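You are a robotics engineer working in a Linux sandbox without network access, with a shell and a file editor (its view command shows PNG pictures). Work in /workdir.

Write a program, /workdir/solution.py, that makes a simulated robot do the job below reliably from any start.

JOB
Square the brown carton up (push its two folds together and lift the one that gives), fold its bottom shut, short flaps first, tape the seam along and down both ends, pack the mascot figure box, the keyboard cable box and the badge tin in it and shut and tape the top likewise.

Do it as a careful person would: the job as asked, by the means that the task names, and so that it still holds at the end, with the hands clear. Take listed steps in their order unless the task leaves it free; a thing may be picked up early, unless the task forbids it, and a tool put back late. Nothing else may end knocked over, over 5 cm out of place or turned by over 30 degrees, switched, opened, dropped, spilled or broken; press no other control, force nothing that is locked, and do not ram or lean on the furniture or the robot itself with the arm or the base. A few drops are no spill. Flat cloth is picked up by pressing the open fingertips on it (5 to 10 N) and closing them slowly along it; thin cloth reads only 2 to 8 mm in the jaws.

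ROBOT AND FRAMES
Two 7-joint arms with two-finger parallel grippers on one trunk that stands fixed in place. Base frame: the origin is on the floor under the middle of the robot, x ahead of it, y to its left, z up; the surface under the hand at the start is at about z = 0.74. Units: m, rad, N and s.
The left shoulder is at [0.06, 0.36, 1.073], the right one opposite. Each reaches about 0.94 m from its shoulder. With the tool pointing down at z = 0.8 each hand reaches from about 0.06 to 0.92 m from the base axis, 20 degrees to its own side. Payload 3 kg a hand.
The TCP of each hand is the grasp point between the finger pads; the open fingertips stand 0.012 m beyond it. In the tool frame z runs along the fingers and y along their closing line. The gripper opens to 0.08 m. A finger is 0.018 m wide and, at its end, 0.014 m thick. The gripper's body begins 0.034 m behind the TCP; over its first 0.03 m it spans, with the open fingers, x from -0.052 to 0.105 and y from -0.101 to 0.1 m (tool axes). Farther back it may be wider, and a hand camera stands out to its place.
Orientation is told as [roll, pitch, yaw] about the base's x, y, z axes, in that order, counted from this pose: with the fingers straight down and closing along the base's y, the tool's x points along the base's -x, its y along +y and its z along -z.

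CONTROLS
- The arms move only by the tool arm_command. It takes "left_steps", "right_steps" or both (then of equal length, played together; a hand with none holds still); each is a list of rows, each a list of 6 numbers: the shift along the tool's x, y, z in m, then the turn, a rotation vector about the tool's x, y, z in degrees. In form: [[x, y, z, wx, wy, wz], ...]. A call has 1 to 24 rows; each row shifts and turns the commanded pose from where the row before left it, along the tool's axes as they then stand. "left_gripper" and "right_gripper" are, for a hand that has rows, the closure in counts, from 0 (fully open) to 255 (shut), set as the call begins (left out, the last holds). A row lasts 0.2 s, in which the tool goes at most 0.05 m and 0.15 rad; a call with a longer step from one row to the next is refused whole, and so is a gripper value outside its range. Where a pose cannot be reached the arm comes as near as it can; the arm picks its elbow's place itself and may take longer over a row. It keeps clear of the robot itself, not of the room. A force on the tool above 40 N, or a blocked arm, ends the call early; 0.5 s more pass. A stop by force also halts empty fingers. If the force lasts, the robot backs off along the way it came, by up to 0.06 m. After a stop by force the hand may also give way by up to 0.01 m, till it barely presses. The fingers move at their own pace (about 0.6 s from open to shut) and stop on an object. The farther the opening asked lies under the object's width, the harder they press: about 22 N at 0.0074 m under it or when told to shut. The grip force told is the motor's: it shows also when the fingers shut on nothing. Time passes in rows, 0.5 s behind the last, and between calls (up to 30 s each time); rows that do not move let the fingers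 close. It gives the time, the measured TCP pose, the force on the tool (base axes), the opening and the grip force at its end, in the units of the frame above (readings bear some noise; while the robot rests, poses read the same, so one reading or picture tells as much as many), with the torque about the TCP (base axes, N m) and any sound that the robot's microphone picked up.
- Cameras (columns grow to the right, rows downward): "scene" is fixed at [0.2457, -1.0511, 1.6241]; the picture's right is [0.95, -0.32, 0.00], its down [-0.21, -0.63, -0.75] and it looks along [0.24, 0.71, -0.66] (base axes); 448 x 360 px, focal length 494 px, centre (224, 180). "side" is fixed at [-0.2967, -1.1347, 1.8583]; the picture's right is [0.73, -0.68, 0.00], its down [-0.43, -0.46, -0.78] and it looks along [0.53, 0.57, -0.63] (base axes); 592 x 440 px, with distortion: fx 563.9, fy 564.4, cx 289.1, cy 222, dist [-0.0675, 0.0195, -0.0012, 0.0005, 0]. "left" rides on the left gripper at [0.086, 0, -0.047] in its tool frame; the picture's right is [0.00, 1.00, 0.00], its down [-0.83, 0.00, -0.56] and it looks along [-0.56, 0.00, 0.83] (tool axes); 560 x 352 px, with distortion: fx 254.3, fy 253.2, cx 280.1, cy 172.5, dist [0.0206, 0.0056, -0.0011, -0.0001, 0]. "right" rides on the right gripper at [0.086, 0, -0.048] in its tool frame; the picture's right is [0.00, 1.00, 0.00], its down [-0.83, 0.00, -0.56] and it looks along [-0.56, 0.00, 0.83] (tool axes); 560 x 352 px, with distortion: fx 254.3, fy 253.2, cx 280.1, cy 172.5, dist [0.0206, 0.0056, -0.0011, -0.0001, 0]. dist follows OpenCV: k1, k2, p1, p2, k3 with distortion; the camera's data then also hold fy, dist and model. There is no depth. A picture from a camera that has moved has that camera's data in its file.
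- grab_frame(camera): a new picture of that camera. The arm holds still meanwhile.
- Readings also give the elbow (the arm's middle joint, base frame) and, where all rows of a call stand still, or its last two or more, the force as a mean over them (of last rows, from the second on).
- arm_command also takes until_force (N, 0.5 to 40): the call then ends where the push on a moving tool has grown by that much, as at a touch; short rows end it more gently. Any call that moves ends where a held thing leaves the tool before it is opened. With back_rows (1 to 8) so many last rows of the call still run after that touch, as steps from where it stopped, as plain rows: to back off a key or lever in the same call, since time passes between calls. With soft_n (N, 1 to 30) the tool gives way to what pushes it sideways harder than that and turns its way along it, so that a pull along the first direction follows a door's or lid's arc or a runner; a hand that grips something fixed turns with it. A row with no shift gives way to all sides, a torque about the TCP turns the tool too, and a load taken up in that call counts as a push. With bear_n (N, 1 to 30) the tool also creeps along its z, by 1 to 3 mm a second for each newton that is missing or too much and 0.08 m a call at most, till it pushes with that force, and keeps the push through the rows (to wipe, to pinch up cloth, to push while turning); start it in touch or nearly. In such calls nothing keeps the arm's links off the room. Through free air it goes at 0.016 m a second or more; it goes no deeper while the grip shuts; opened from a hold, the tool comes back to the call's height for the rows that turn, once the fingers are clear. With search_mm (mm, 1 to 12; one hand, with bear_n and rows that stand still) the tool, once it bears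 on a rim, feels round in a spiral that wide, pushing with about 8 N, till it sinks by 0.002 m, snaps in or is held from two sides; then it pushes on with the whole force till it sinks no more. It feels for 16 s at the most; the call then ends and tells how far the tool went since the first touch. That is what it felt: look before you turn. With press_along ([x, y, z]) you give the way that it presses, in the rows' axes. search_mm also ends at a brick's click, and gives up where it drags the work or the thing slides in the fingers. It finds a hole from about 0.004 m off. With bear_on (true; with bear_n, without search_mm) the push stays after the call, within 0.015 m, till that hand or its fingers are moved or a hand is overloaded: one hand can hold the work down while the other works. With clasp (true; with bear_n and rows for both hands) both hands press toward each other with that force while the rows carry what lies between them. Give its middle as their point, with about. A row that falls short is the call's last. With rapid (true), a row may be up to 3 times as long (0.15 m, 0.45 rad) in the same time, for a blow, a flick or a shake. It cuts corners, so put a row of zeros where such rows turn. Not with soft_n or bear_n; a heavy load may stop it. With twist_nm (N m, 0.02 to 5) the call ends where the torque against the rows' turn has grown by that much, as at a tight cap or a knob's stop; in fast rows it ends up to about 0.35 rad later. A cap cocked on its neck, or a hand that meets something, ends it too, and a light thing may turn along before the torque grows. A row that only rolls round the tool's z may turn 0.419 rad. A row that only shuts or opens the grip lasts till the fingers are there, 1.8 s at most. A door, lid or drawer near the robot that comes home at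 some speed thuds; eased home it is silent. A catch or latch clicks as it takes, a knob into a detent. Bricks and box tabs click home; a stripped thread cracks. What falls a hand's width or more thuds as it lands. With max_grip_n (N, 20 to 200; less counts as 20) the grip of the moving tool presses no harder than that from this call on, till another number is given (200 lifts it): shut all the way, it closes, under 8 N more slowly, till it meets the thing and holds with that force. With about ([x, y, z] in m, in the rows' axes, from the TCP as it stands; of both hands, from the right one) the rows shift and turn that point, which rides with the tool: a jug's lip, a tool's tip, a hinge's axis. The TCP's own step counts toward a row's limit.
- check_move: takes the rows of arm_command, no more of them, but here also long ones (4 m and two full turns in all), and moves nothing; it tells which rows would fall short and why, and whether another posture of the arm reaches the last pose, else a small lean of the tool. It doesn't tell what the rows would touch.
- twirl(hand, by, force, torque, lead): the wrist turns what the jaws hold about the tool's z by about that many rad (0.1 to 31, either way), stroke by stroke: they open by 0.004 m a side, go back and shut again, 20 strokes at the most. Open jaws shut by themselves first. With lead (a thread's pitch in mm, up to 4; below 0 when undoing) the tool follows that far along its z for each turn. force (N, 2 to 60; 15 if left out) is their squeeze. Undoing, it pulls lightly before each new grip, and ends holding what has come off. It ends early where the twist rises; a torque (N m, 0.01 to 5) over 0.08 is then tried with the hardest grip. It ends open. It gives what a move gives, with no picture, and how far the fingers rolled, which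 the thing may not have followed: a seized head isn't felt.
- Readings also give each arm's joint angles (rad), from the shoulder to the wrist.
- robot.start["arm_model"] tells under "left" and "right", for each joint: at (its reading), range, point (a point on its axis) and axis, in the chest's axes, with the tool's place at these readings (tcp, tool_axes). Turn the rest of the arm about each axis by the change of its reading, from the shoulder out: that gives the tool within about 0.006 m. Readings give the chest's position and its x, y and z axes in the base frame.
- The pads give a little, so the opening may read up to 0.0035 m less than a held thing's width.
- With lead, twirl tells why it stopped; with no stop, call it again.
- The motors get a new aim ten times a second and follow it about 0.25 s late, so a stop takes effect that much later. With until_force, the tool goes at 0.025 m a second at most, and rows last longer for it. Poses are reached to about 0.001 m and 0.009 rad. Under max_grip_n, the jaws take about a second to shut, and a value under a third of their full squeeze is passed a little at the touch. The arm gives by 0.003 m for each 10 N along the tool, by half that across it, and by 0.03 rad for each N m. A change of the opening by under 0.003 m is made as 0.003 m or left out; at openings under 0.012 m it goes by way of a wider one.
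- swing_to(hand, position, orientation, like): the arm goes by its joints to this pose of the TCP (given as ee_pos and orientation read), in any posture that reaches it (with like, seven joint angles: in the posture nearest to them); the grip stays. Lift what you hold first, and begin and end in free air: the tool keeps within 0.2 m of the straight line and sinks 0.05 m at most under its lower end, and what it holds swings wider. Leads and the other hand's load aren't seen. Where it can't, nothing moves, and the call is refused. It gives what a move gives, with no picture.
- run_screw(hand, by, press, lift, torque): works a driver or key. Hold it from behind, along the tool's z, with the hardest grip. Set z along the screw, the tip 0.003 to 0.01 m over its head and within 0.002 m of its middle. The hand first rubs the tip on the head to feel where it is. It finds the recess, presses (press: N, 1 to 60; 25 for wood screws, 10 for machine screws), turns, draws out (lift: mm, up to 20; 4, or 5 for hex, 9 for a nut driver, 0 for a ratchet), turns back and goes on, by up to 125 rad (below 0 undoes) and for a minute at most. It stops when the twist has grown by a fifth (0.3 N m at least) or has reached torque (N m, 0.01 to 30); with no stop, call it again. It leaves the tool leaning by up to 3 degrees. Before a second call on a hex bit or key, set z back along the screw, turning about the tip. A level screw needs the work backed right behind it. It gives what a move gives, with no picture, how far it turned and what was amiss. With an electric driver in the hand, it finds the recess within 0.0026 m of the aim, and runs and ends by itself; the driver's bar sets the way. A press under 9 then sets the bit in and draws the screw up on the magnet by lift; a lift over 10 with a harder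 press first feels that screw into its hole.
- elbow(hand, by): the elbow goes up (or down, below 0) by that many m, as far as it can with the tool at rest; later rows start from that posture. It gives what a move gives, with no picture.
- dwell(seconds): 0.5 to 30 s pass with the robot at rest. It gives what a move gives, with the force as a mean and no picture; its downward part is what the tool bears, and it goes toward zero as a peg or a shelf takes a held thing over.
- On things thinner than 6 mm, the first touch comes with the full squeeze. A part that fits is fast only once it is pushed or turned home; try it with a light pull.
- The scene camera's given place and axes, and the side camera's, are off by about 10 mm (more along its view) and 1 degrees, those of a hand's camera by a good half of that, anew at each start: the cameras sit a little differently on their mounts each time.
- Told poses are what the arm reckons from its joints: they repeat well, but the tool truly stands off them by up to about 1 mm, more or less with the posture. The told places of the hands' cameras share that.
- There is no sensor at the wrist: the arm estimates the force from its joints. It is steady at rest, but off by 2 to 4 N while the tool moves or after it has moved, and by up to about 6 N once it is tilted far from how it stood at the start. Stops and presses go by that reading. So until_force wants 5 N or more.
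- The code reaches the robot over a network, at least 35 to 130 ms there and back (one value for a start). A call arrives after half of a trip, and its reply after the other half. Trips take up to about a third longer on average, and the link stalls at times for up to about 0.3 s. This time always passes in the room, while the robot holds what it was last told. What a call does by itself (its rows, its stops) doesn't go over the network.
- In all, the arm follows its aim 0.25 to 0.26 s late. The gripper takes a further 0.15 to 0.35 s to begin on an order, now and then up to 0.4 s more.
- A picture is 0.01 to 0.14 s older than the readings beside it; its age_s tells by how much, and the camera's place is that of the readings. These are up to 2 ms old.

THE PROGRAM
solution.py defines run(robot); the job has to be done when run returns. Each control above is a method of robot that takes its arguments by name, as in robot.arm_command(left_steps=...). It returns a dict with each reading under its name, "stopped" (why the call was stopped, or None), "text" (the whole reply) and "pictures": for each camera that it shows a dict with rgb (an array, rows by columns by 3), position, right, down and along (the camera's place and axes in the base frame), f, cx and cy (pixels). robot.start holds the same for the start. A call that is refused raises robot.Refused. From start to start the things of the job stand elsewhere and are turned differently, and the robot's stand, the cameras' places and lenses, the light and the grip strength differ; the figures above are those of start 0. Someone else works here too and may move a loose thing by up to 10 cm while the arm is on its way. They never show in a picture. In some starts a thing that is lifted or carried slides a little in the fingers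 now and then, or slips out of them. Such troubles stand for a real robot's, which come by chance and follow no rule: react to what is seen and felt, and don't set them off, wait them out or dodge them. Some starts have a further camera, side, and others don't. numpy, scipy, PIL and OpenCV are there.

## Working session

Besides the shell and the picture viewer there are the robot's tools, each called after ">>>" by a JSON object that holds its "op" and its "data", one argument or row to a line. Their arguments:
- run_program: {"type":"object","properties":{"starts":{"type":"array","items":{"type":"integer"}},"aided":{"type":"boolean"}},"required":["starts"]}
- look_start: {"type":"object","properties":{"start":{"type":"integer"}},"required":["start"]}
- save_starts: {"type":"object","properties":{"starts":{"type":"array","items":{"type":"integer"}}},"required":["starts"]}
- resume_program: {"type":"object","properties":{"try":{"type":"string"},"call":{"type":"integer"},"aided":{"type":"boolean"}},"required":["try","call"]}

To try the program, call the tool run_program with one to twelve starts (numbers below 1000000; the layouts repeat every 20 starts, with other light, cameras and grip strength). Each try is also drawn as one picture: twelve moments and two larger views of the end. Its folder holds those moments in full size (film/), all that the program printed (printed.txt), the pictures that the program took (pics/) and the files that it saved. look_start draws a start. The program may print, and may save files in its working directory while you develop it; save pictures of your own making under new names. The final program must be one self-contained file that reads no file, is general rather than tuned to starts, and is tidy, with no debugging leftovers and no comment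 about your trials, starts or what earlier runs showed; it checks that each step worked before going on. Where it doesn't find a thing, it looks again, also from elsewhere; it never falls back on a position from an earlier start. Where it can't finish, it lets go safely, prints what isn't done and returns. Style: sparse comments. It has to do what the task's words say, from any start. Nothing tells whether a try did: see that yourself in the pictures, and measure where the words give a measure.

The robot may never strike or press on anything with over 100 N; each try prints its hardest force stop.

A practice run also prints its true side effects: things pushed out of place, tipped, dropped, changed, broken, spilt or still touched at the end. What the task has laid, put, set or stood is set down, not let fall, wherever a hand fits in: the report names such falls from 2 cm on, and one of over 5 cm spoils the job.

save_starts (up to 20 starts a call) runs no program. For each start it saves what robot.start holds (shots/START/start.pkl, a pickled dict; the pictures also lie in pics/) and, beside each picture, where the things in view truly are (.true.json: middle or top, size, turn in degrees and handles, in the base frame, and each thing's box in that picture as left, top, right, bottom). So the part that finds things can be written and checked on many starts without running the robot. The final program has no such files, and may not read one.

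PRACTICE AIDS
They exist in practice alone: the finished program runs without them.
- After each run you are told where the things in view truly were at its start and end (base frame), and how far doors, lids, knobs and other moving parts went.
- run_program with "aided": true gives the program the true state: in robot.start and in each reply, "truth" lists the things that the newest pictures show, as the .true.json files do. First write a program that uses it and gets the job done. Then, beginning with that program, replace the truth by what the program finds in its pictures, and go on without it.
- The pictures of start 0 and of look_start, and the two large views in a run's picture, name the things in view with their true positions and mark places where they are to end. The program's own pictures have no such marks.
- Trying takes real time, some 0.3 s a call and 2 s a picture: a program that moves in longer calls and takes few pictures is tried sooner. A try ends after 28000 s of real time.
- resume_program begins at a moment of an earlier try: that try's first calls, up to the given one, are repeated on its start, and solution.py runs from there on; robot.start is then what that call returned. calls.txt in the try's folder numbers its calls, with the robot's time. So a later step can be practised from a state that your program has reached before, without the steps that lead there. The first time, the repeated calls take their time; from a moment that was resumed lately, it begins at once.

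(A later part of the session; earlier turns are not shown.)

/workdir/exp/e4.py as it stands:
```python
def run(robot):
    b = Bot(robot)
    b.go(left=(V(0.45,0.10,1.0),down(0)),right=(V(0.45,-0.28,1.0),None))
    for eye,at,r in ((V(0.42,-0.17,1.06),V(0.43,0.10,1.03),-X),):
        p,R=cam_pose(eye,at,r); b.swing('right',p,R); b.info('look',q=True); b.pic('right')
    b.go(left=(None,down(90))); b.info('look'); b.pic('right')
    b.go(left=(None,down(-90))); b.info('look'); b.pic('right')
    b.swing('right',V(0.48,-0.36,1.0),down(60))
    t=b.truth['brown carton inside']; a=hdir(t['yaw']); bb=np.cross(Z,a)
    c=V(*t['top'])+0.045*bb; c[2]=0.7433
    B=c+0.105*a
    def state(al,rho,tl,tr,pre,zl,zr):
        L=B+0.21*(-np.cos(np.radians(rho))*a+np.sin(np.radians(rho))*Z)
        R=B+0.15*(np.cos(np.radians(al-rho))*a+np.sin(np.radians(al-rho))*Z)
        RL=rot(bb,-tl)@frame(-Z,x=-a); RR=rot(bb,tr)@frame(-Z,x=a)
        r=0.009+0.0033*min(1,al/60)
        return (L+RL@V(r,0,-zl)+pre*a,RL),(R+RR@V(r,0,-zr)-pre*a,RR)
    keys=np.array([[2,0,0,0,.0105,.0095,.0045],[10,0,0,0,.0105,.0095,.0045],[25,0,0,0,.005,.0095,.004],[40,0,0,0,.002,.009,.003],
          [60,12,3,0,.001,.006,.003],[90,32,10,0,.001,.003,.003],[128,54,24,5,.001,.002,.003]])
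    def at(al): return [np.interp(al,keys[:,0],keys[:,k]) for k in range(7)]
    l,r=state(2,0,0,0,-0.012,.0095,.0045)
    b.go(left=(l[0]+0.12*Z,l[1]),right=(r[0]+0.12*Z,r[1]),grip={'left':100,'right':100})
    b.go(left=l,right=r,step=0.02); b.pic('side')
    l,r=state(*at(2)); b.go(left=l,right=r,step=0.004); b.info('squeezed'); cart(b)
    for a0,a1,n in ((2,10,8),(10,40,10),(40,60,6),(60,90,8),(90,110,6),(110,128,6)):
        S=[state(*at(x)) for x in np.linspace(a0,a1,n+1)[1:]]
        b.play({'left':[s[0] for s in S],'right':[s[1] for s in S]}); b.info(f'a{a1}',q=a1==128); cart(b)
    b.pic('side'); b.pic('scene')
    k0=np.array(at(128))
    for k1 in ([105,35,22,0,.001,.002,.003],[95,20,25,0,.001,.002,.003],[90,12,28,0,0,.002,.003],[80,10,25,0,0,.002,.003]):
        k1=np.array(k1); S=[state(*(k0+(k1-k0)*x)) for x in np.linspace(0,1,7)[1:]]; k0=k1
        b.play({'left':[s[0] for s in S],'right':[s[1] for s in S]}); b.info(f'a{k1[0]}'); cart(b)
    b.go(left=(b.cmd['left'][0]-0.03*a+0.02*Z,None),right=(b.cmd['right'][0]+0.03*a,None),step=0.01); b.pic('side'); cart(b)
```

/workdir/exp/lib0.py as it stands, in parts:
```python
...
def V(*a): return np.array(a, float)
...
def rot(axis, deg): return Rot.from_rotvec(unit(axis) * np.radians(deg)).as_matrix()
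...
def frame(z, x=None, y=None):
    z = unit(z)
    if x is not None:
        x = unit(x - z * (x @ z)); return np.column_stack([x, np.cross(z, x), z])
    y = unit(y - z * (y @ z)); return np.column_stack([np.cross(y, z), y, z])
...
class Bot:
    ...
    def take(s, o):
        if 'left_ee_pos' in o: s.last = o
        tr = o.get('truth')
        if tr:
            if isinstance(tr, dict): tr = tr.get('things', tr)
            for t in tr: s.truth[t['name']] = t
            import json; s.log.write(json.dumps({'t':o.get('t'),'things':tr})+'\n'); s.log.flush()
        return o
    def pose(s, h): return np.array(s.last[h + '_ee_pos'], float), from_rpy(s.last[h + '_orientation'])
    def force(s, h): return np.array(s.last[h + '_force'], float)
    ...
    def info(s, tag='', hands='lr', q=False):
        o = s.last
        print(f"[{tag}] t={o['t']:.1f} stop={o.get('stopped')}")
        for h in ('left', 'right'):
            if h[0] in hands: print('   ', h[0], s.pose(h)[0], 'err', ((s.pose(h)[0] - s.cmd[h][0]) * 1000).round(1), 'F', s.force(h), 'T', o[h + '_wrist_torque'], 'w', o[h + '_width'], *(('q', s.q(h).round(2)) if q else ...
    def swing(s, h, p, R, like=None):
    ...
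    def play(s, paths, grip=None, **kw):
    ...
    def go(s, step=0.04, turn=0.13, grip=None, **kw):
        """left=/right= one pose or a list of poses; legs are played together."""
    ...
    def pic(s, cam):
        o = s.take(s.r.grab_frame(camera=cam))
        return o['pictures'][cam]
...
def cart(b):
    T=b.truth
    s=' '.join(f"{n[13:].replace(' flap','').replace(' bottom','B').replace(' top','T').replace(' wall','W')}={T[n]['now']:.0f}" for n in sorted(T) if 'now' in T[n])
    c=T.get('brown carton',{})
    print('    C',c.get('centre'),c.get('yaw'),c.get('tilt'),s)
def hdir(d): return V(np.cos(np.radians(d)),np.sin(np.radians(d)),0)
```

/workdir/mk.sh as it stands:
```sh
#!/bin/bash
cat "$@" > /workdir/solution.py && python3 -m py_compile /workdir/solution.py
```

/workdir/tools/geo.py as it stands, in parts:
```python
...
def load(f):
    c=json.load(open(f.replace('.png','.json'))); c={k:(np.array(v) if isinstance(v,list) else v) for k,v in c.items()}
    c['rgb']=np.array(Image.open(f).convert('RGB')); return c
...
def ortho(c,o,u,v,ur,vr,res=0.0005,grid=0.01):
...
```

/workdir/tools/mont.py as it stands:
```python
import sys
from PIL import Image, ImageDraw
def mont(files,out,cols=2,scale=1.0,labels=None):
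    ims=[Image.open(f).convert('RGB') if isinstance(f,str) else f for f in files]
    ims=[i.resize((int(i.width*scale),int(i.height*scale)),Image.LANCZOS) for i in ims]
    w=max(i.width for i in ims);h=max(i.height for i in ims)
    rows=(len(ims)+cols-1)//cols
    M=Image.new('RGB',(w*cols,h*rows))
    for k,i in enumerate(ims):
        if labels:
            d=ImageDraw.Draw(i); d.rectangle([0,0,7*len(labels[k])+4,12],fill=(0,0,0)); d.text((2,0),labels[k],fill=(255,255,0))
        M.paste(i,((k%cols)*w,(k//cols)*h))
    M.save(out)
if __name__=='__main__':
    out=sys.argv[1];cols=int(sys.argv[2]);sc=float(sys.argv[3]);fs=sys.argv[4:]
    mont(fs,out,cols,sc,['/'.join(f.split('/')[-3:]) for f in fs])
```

```bash
cd /workdir
cat > exp/e5.py <<'EOF'
def run(robot):
    b = Bot(robot)
    t=b.truth['brown carton inside']; a=hdir(t['yaw']); bb=np.cross(Z,a)
    c=V(*t['top'])+0.045*bb; c[2]=0.74
    L=c-0.105*a; Rr=c+0.255*a
    def st(tl,zl,tr,zr,pre,up=0):
        RL=rot(bb,-tl)@frame(-Z,x=-a); RR=rot(bb,tr)@frame(-Z,x=a)
        return dict(left=(L+zl/1e3*Z+RL@V(.009,0,-.012)+pre*a,RL),right=(Rr+(zr/1e3+up)*Z+RR@V(.009,0,-.012)-pre*a,RR))
    b.go(**st(0,120,0,120,-.012),grip={'left':100,'right':100})
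    b.go(**st(0,5,0,5,-.012),step=0.03); b.pic('side')
    for tl,zl,tr,zr,pre in ((0,2.5,0,3,5),(0,2.5,0,7.5,5),(0,2.5,5,8,5),(0,2.5,10,8,5),(0,1,10,8,5),(0,1,10,6.5,5),(0,1,10,9.5,5),(-5,1,10,8,5),(-8,1,20,8,5),(5,3.5,0,3,5),(10,3.5,0,3,5),(10,3.5,-8,3,5),(10,1,-8,3,5),(10,3.5,10,8,5),(10,3.5,10,8,2.5)):
        pre/=1e3
        S=[st(tl,zl,tr,zr,-.005),st(tl,zl,tr,zr,pre),st(tl,zl,tr,zr,pre,.01),st(tl,zl,tr,zr,pre,.02)]
        b.go(left=[s['left'] for s in S],right=[s['right'] for s in S],step=0.004,turn=0.08)
        print((tl,zl,tr,zr,pre),'ang',b.truth['brown carton left wall']['now'],'F',b.force('right'),'z',b.pose('left')[0][2],b.pose('right')[0][2],'tilt',[round(np.degrees(b.pose(h)[1][:,2]@a),1) for h in ('left','right')])
        S=[st(tl,zl,tr,zr,pre*.5),st(tl,zl,tr,zr,-.005)]
        b.go(left=[s['left'] for s in S],right=[s['right'] for s in S],step=0.01)
    cart(b)
EOF
./mk.sh exp/lib0.py exp/e5.py; python3 tools/mont.py v/a.png 3 1.15 $(ls runs/007*/pics/*right.png | tail -3)
```

```text
(no output)
```

>>> {"op": "run_program", "data": {
  "starts": [8],
  "aided": true
}}

```text
start 8: the program ran to its end; ended at 68 s after 33 calls; force stops 2, the hardest at 40 N; side effects: none; picture: runs/008_start8/film.png
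truly, at the start (base frame, m): mascot figure box middle [0.667, 0.139, 0.767], turned -80.0 degrees; brown carton inside top [0.367, -0.13, 0.818], turned -76.0 degrees; keyboard cable box middle [0.573, 0.13, 0.762], turned -84.0 degrees; badge tin middle [0.478, 0.12, 0.761], turned -84.0 degrees; prize board middle [0.573, 0.13, 0.743], turned -84.0 degrees; brown carton back top flap middle [0.533, -0.243, 0.751], turned to 0.0 degrees (shut 90.0, open 0.0); brown carton back wall middle [0.447, -0.264, 0.751], turned to 178.0 degrees (shut 90.0, open 0.0); brown carton left top flap middle [0.485, -0.069, 0.748], turned to 0.0 degrees (shut 90.0, open 0.0); purple lead middle [0.605, 0.345, 0.743]; brown carton front top flap middle [0.496, -0.097, 0.742], turned to 0.0 degrees (shut 90.0, open 0.0); brown carton back bottom flap middle [0.361, -0.286, 0.751], turned to 0.0 degrees (shut 90.0, open 0.0); brown carton right bottom flap middle [0.372, -0.314, 0.744], turned to -0.0 degrees (shut 90.0, open 0.0); brown carton left wall middle [0.403, -0.09, 0.748], turned to 2.0 degrees (shut 90.0, open 0.0); blue lead middle [0.684, 0.345, 0.743]; red tape gun middle [0.513, -0.494, 0.769], turned 0.0 degrees; carton leaflet middle [0.805, -0.258, 0.873], turned -87.0 degrees
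truly, at the end (base frame, m): mascot figure box middle [0.667, 0.139, 0.767], turned -80.0 degrees; brown carton inside top [0.372, -0.132, 0.818], turned -76.0 degrees; keyboard cable box middle [0.573, 0.13, 0.762], turned -84.0 degrees; badge tin middle [0.478, 0.12, 0.761], turned -84.0 degrees; brown carton right wall middle [0.458, -0.296, 0.744], turned to 2.0 degrees (shut 90.0, open 0.0); brown carton left wall middle [0.408, -0.092, 0.748], turned to 2.0 degrees (shut 90.0, open 0.0); brown carton back wall middle [0.451, -0.267, 0.751], turned to 178.0 degrees (shut 90.0, open 0.0); brown carton right bottom flap middle [0.375, -0.316, 0.745], turned to 0.2 degrees (shut 90.0, open 0.0); brown carton left bottom flap middle [0.326, -0.112, 0.748], turned to 0.0 degrees (shut 90.0, open 0.0); brown carton right top flap middle [0.54, -0.276, 0.744], turned to 0.1 degrees (shut 90.0, open 0.0); brown carton left top flap middle [0.491, -0.072, 0.748], turned to 0.0 degrees (shut 90.0, open 0.0); brown carton back bottom flap middle [0.365, -0.288, 0.751], turned to 0.0 degrees (shut 90.0, open 0.0); brown carton back top flap middle [0.537, -0.246, 0.751], turned to 0.0 degrees (shut 90.0, open 0.0); brown carton front bottom flap middle [0.329, -0.142, 0.742], turned to 0.1 degrees (shut 90.0, open 0.0); brown carton front top flap middle [0.502, -0.1, 0.742], turned to 0.0 degrees (shut 90.0, open 0.0); red tape gun middle [0.534, -0.529, 0.769], turned 5.0 degrees
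truly, parts that move: brown carton back top flap turns from 90 (shut) to 0 (open) degrees: 0 at the start, 0 to 0 on the way, 0 at the end; brown carton back wall turns from 90 (shut) to 0 (open) degrees: 178 at the start, 171.2 to 178 on the way, 178 at the end; brown carton left top flap turns from 90 (shut) to 0 (open) degrees: 0 at the start, 0 to 0 on the way, 0 at the end; brown carton front top flap turns from 90 (shut) to 0 (open) degrees: 0 at the start, 0 to 0 on the way, 0 at the end; brown carton back bottom flap turns from 90 (shut) to 0 (open) degrees: 0 at the start, 0 to 0 on the way, 0 at the end; brown carton right bottom flap turns from 90 (shut) to 0 (open) degrees: -0 at the start, -0 to 0.2 on the way, 0.2 at the end; brown carton left wall turns from 90 (shut) to 0 (open) degrees: 2 at the start, 2 to 8.8 on the way, 2 at the end; brown carton left bottom flap turns from 90 (shut) to 0 (open) degrees: 0 at the start, 0 to 0 on the way, 0 at the end
(0, 2.5, 0, 3, 0.005) ang 2.0 F [  3.2 -11.7  -1.1] z 0.755 0.7747 tilt [np.float64(-0.6), np.float64(0.4)]
(0, 2.5, 0, 7.5, 0.005) ang 6.8 F [ 1.8 -9.8 -1.9] z 0.7548 0.7786 tilt [np.float64(-0.6), np.float64(0.4)]
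(0, 2.5, 5, 8, 0.005) ang 8.8 F [  5.8 -10.3   0.7] z 0.7548 0.7778 tilt [np.float64(-0.6), np.float64(-4.8)]
(0, 2.5, 10, 8, 0.005) ang 8.4 F [ 4.5 -9.1 -1.7] z 0.7552 0.7775 tilt [np.float64(-0.5), np.float64(-9.6)]
(0, 1, 10, 8, 0.005) ang 8.5 F [  3.4 -10.3  -0.7] z 0.7534 0.7776 tilt [np.float64(-0.5), np.float64(-9.6)]
(0, 1, 10, 6.5, 0.005) ang 8.4 F [  2.9 -10.3  -0.8] z 0.7534 0.7763 tilt [np.float64(-0.5), np.float64(-9.6)]
(0, 1, 10, 9.5, 0.005) ang 2.0 F [-2.1  1.9 -1.5] z 0.7536 0.7783 tilt [np.float64(0.0), np.float64(-9.9)]
(-5, 1, 10, 8, 0.005) ang 2.0 F [-0.2  0.2 -2. ] z 0.7542 0.7776 tilt [np.float64(-4.7), np.float64(-9.9)]
(-8, 1, 20, 8, 0.005) ang 2.0 F [ 2.   1.6 -2.9] z 0.7553 0.7754 tilt [np.float64(-7.8), np.float64(-19.6)]
(5, 3.5, 0, 3, 0.005) ang 2.0 F [ 0.4  1.2 -3.8] z 0.7546 0.7746 tilt [np.float64(4.9), np.float64(-0.0)]
(10, 3.5, 0, 3, 0.005) ang 2.0 F [ 2.1 -0.7 -1.1] z 0.7539 0.7742 tilt [np.float64(10.0), np.float64(0.0)]
(10, 3.5, -8, 3, 0.005) ang 2.0 F [-0.3  0.3 -2.7] z 0.7535 0.7757 tilt [np.float64(10.0), np.float64(8.2)]
(10, 1, -8, 3, 0.005) ang 2.0 F [-0.7  1.3  1. ] z 0.7534 0.7612 tilt [np.float64(9.9), np.float64(8.2)]
(10, 3.5, 10, 8, 0.005) ang 2.0 F [ 0.8  1.2 -2.8] z 0.7535 0.7775 tilt [np.float64(9.9), np.float64(-9.7)]
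(10, 3.5, 10, 8, 0.0025) ang 2.0 F [ 1.1  1.2 -0.9] z 0.7535 0.7779 tilt [np.float64(9.9), np.float64(-9.9)]
    C None None None backB=0 backT=0 backW=178 frontB=0 frontT=0 leftB=0 leftT=0 leftW=2 rightB=0
```

View /workdir/v/a.png

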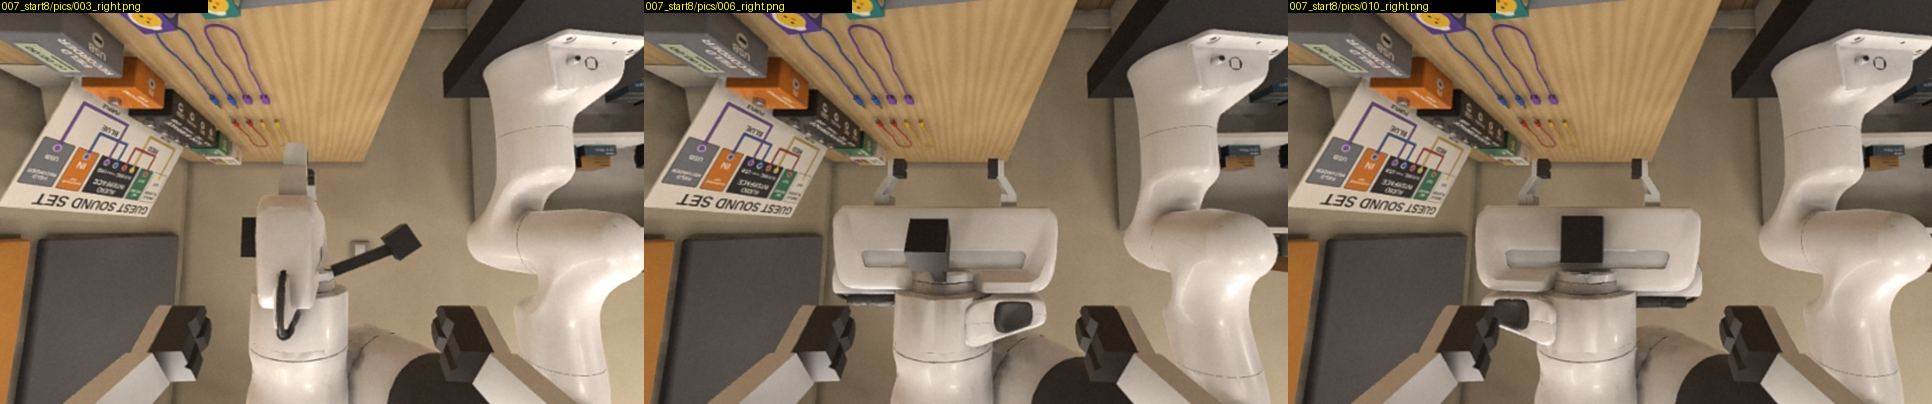

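```bash
cd /workdir
python3 - <<'EOF'
import sys; sys.path.insert(0,'tools')
from geo import *; from mont import mont
d='runs/007_start8/pics/'
o=np.array([.45,.1,1.0]); X,Y,Z=np.eye(3)
mont([ortho(load(d+'003_right.png'),o,-X,Z,(-.12,.14),(-.03,.2),0.0005),ortho(load(d+'010_right.png'),o-.03*Y,-X,Z,(-.13,.13),(-.03,.2),0.0005)],'v/a.png',2)
s=open('exp/e4.py').read()
i=s.index("    b.go(left=(V(0.45"); j=s.index("    t=b.truth")
s=s[:i]+s[j:]
s=s.replace("""[[2,0,0,0,.0105,.0095,.0045],[10,0,0,0,.0105,.0095,.0045],[25,0,0,0,.005,.0095,.004],[40,0,0,0,.002,.009,.003],
          [60,12,3,0,.001,.006,.003]""","""[[2,0,0,4,.005,.010,.0098],[10,0,0,4,.005,.010,.0098],[25,0,0,2,.003,.010,.007],[40,0,0,0,.002,.009,.004],
          [60,12,3,0,.001,.006,.003]""")
s=s.replace("state(2,0,0,0,-0.012,.0095,.0045)","state(2,0,0,4,-0.012,.010,.0098)").replace("b.info(f'a{a1}',q=a1==128)","b.info(f'a{a1}')")
open('exp/e4.py','w').write(s)
s=open('exp/lib0.py').read()
s=s.replace("""        print(f"[{tag}] t={o['t']:.1f} stop={o.get('stopped')}")""","""        print(f"[{tag}] t={o['t']:.1f}", (o.get('stopped') or '')[:110])""")
s=s.replace("""'T', o[h + '_wrist_torque'], 'w', o[h + '_width'], ""","")
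open('exp/lib0.py','w').write(s)
EOF
./mk.sh exp/lib0.py exp/e4.py
```

```text
(no output)
```

>>> {"op": "run_program", "data": {
  "starts": [8],
  "aided": true
}}

```text
start 8: the program ran to its end; ended at 29 s after 18 calls; force stops 0; side effects: none; picture: runs/009_start8/film.png
truly, at the start (base frame, m): mascot figure box middle [0.667, 0.139, 0.767], turned -80.0 degrees; brown carton inside top [0.367, -0.13, 0.818], turned -76.0 degrees; keyboard cable box middle [0.573, 0.13, 0.762], turned -84.0 degrees; badge tin middle [0.478, 0.12, 0.761], turned -84.0 degrees; prize board middle [0.573, 0.13, 0.743], turned -84.0 degrees; brown carton back top flap middle [0.533, -0.243, 0.751], turned to 0.0 degrees (shut 90.0, open 0.0); brown carton back wall middle [0.447, -0.264, 0.751], turned to 178.0 degrees (shut 90.0, open 0.0); brown carton left top flap middle [0.485, -0.069, 0.748], turned to 0.0 degrees (shut 90.0, open 0.0); purple lead middle [0.605, 0.345, 0.743]; brown carton front top flap middle [0.496, -0.097, 0.742], turned to 0.0 degrees (shut 90.0, open 0.0); brown carton back bottom flap middle [0.361, -0.286, 0.751], turned to 0.0 degrees (shut 90.0, open 0.0); brown carton right bottom flap middle [0.372, -0.314, 0.744], turned to -0.0 degrees (shut 90.0, open 0.0); brown carton left wall middle [0.403, -0.09, 0.748], turned to 2.0 degrees (shut 90.0, open 0.0); blue lead middle [0.684, 0.345, 0.743]; red tape gun middle [0.513, -0.494, 0.769], turned 0.0 degrees; carton leaflet middle [0.805, -0.258, 0.873], turned -87.0 degrees
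truly, at the end (base frame, m): brown carton middle [0.408, -0.113, 0.742], turned -76.0 degrees; mascot figure box middle [0.667, 0.139, 0.767], turned -80.0 degrees; keyboard cable box middle [0.573, 0.13, 0.762], turned -84.0 degrees; badge tin middle [0.478, 0.12, 0.761], turned -84.0 degrees; brown carton left wall middle [0.39, -0.039, 0.813], turned to 66.1 degrees (shut 90.0, open 0.0); brown carton right wall middle [0.442, -0.246, 0.812], turned to 66.1 degrees (shut 90.0, open 0.0); brown carton left top flap middle [0.472, -0.018, 0.813], turned to 0.0 degrees (shut 90.0, open 0.0); brown carton left bottom flap middle [0.307, -0.059, 0.813], turned to 0.0 degrees (shut 90.0, open 0.0); brown carton right top flap middle [0.524, -0.225, 0.811], turned to -0.0 degrees (shut 90.0, open 0.0); brown carton right bottom flap middle [0.359, -0.266, 0.811], turned to -0.0 degrees (shut 90.0, open 0.0); brown carton back wall middle [0.423, -0.171, 0.883], turned to 113.9 degrees (shut 90.0, open 0.0); brown carton back top flap middle [0.509, -0.15, 0.883], turned to 0.0 degrees (shut 90.0, open 0.0); brown carton back bottom flap middle [0.337, -0.193, 0.883], turned to 0.0 degrees (shut 90.0, open 0.0); brown carton front top flap middle [0.495, -0.091, 0.742], turned to 0.0 degrees (shut 90.0, open 0.0); brown carton front bottom flap middle [0.322, -0.134, 0.742], turned to 0.0 degrees (shut 90.0, open 0.0); red tape gun middle [0.513, -0.494, 0.769], turned 0.0 degrees
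truly, parts that move: brown carton back top flap turns from 90 (shut) to 0 (open) degrees: 0 at the start, 0 to 0 on the way, 0 at the end; brown carton back wall turns from 90 (shut) to 0 (open) degrees: 178 at the start, 51.3 to 178 on the way, 113.9 at the end; brown carton left top flap turns from 90 (shut) to 0 (open) degrees: 0 at the start, 0 to 0 on the way, 0 at the end; brown carton front top flap turns from 90 (shut) to 0 (open) degrees: 0 at the start, 0 to 0 on the way, 0 at the end; brown carton back bottom flap turns from 90 (shut) to 0 (open) degrees: 0 at the start, 0 to 0 on the way, 0 at the end; brown carton right bottom flap turns from 90 (shut) to 0 (open) degrees: -0 at the start, -0 to -0 on the way, -0 at the end; brown carton left wall turns from 90 (shut) to 0 (open) degrees: 2 at the start, 2 to 128.7 on the way, 66.1 at the end; brown carton left bottom flap turns from 90 (shut) to 0 (open) degrees: 0 at the start, 0 to 0 on the way, 0 at the end
8] err [ 1.  -2.2  2.1] F [  0.5 -10.    2.4]
    C None None None backB=0 backT=0 backW=143 frontB=0 frontT=0 leftB=0 leftT=0 leftW=37 rightB=-0
[a60] t=13.8 
    l [ 0.3828 -0.0076  0.7915] err [-0.8  2.8 -0.8] F [-2.7  5.8 -0.5]
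    r [ 0.4643 -0.3316  0.8598] err [ 1.2 -2.3  2. ] F [ 3.5 -7.8  2.9]
    C None None None backB=0 backT=0 backW=125 frontB=0 frontT=0 leftB=0 leftT=0 leftW=55 rightB=-0
[a90] t=16.1 
    l [ 0.389  -0.0323  0.857 ] err [-1.2  4.6  1.6] F [-6.3 13.2  6.5]
    r [ 0.4589 -0.3111  0.8778] err [ 0.9 -2.   4.3] F [ 4.3 -9.9  9.1]
    C None None None backB=0 backT=0 backW=94 frontB=0 frontT=0 leftB=0 leftT=0 leftW=86 rightB=-0
[a110] t=17.9 
    l [ 0.3959 -0.0584  0.8913] err [-0.6  3.8  4.5] F [-7.3 14.6 12.5]
    r [ 0.4542 -0.2916  0.8895] err [ 0.9 -1.3  6.3] F [  2.  -10.3  12.4]
    C None None None backB=0 backT=0 backW=71 frontB=0 frontT=0 leftB=0 leftT=0 leftW=109 rightB=-0
[a128] t=19.8 
    l [ 0.4037 -0.0886  0.9168] err [0.2 1.9 6.8] F [-5.6 11.9 16.4]
    r [ 0.4502 -0.2734  0.8962] err [ 1.3 -1.1  6.8] F [-0.2 -8.1 13.6]
    C None None None backB=0 backT=0 backW=51 frontB=0 frontT=0 leftB=0 leftT=0 leftW=129 rightB=-0
[a105.0] t=21.9 
    l [ 0.3914 -0.0393  0.8636] err [-0.4  4.   2.6] F [-5.7 12.   7.5]
    r [ 0.4528 -0.2827  0.8947] err [ 1.6 -1.   7.4] F [ 0.3 -4.1 15.1]
    C [0.415, -0.137, 0.8] -76.0 34 backB=0 backT=0 backW=76 frontB=0 frontT=0 leftB=0 leftT=0 leftW=104 rightB=-0 rightT=-0 rightW=104
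[a95.0] t=23.8 
    l [ 0.3848 -0.0167  0.813 ] err [-0.9  2.2  1.3] F [-1.9  6.8  0.5]
    r [ 0.4501 -0.2703  0.8989] err [ 1.9 -0.7  7.7] F [ 1.2 -8.6 17.3]
    C [0.412, -0.126, 0.775] -76.0 19 backB=0 backT=0 backW=86 frontB=0 frontT=0 leftB=0 leftT=0 leftW=94 rightB=-0 rightT=-0 rightW=94
[a90.0] t=25.6 
    l [ 0.3832 -0.0088  0.7833] err [-0.3  1.4  0.3] F [-0.5  4.5 -0.1]
    r [ 0.4485 -0.2639  0.9008] err [ 1.9 -0.7  7.8] F [ 2.7 -7.3 14.6]
    C [0.412, -0.122, 0.761] -76.0 11 backB=0 backT=0 backW=92 frontB=0 frontT=0 leftB=0 leftT=0 leftW=88 rightB=-0 rightT=-0 rightW=88
[a80.0] t=27.5 
    l [ 0.3829 -0.0077  0.7764] err [-0.2  1.   0. ] F [-1.8  0.7 -1.1]
    r [ 0.4535 -0.2836  0.8943] err [ 2.  -0.9  7. ] F [ 3.3 -5.3 14.5]
    C [0.411, -0.121, 0.758] -76.0 9 backB=0 backT=0 backW=102 frontB=0 frontT=0 leftB=0 leftT=0 leftW=78 rightB=-0 rightT=-0 rightW=78
    C [0.408, -0.113, 0.742] -76.0 0 backB=0 backT=0 backW=114 frontB=0 frontT=0 leftB=0 leftT=0 leftW=66 rightB=-0 rightT=-0 rightW=66
```

View /workdir/v/a.png

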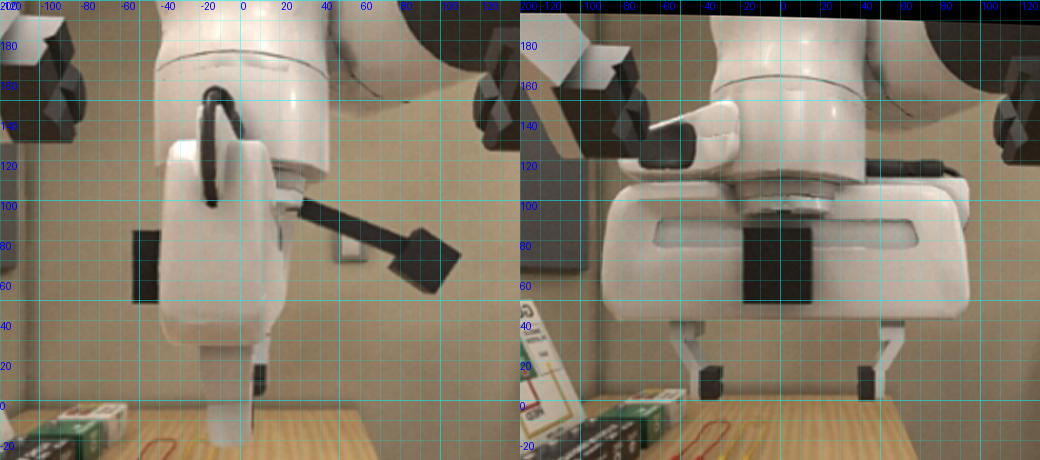

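```bash
cd /workdir; d=$(ls -d runs/* | tail -1); cut -c1-130 $d/printed.txt | head -20
```

```text
[squeezed] t=7.1 
    l [ 0.3834 -0.0088  0.7534] err [-0.9  4.4  0.1] F [-6.1 12.8  3.5]
    r [ 0.4748 -0.3757  0.7586] err [ 1.3 -4.6  0.9] F [  4.3 -12.8  -1. ]
    C None None None backB=0 backT=0 backW=178 frontB=0 frontT=0 leftB=0 leftT=0 leftW=2 rightB=-0
[a10] t=9.3 
    l [ 0.3834 -0.0086  0.7534] err [-0.8  4.2  0.1] F [-4.3 11.8  1.1]
    r [ 0.4742 -0.3737  0.7793] err [ 1.1 -4.3  0.8] F [  7.  -13.9  -2.1]
    C None None None backB=0 backT=0 backW=171 frontB=0 frontT=0 leftB=0 leftT=0 leftW=9 rightB=-0
[a40] t=12.0 
    l [ 0.3822 -0.0054  0.7529] err [-0.8  2.9  0.6] F [-2.6  7.5  1.3]
    r [ 0.4671 -0.3436  0.8458] err [ 1.  -2.2  2.1] F [  0.5 -10.    2.4]
    C None None None backB=0 backT=0 backW=143 frontB=0 frontT=0 leftB=0 leftT=0 leftW=37 rightB=-0
[a60] t=13.8 
    l [ 0.3828 -0.0076  0.7915] err [-0.8  2.8 -0.8] F [-2.7  5.8 -0.5]
    r [ 0.4643 -0.3316  0.8598] err [ 1.2 -2.3  2. ] F [ 3.5 -7.8  2.9]
    C None None None backB=0 backT=0 backW=125 frontB=0 frontT=0 leftB=0 leftT=0 leftW=55 rightB=-0
[a90] t=16.1 
    l [ 0.389  -0.0323  0.857 ] err [-1.2  4.6  1.6] F [-6.3 13.2  6.5]
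    r [ 0.4589 -0.3111  0.8778] err [ 0.9 -2.   4.3] F [ 4.3 -9.9  9.1]
    C None None None backB=0 backT=0 backW=94 frontB=0 frontT=0 leftB=0 leftT=0 leftW=86 rightB=-0
```

```bash
cd /workdir
cat runs/009_start8/calls.txt | tr '\n' ';'
cat > exp/e6.py <<'EOF'
def run(robot):
    b = Bot(robot)
    a=hdir(-76); bb=np.cross(Z,a)
    c=V(0.367,-0.13,0)+0.045*bb; c[2]=0.7433
    B=c+0.105*a
    def state(al,rho,tl,tr,pre,zl,zr):
        L=B+0.21*(-np.cos(np.radians(rho))*a+np.sin(np.radians(rho))*Z)
        R=B+0.15*(np.cos(np.radians(al-rho))*a+np.sin(np.radians(al-rho))*Z)
        RL=rot(bb,-tl)@frame(-Z,x=-a); RR=rot(bb,tr)@frame(-Z,x=a)
        r=0.009+0.0033*min(1,al/60)
        return (L+RL@V(r,0,-zl)+pre*a,RL),(R+RR@V(r,0,-zr)-pre*a,RR)
    k0=np.array([128,54,24,5,.001,.002,.003]); b.cmd['left'],b.cmd['right']=state(*k0)
    b.pic('side')
    for k1 in ([128,54,24,5,.001,.009,.010],None,[105,35,22,0,.001,.009,.010],[80,12,25,0,0,.009,.010],[72,6,20,0,0,.009,.010]):
        if k1 is None:
            b.take(robot.dwell(seconds=15)); b.info('held'); cart(b); continue
        k1=np.array(k1); S=[state(*(k0+(k1-k0)*x)) for x in np.linspace(0,1,7)[1:]]; k0=k1
        b.play({'left':[s[0] for s in S],'right':[s[1] for s in S]}); b.info(f'a{k1[0]}'); cart(b)
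    b.go(left=(b.cmd['left'][0]-0.03*a+0.02*Z,None),right=(b.cmd['right'][0]+0.03*a,None),step=0.01)
    b.go(left=(b.cmd['left'][0]-0.12*a+0.15*Z,None),right=(b.cmd['right'][0]+0.06*Z,None)); b.pic('side'); cart(b)
    al=b.truth['brown carton left wall']['now']; P=V(*b.truth['brown carton back wall']['centre'])+0.085*a+0.0137*Z
    b.go(right=[(P+0.04*Z,None),(P+0.002*Z,None)]); b.info('over','r')
    f=lambda d: 0.15*(np.cos(np.radians(d))*a+np.sin(np.radians(d))*Z)
    for a0,a1 in ((al,80),(80,92),(92,110),(110,130)):
        b.play({'right':[(P+f(d)-f(al)-0.002*Z,b.cmd['right'][1]) for d in np.linspace(a0,a1,7)[1:]]}); b.info(f'drag{a1}','r'); cart(b)
EOF
./mk.sh exp/lib0.py exp/e6.py
```

```text
1 3.4 s arm_command;2 5.3 s arm_command;3 5.4 s grab_frame;4 7.1 s arm_command;5 9.3 s arm_command;6 12.0 s arm_command;7 13.8 s arm_command;8 16.1 s arm_command;9 17.9 s arm_command;10 19.8 s arm_command;11 19.9 s grab_frame;12 20.1 s grab_frame;13 21.9 s arm_command;14 23.8 s arm_command;15 25.6 s arm_command;16 27.5 s arm_command;17 28.9 s arm_command;18 29.1 s grab_frame;
```

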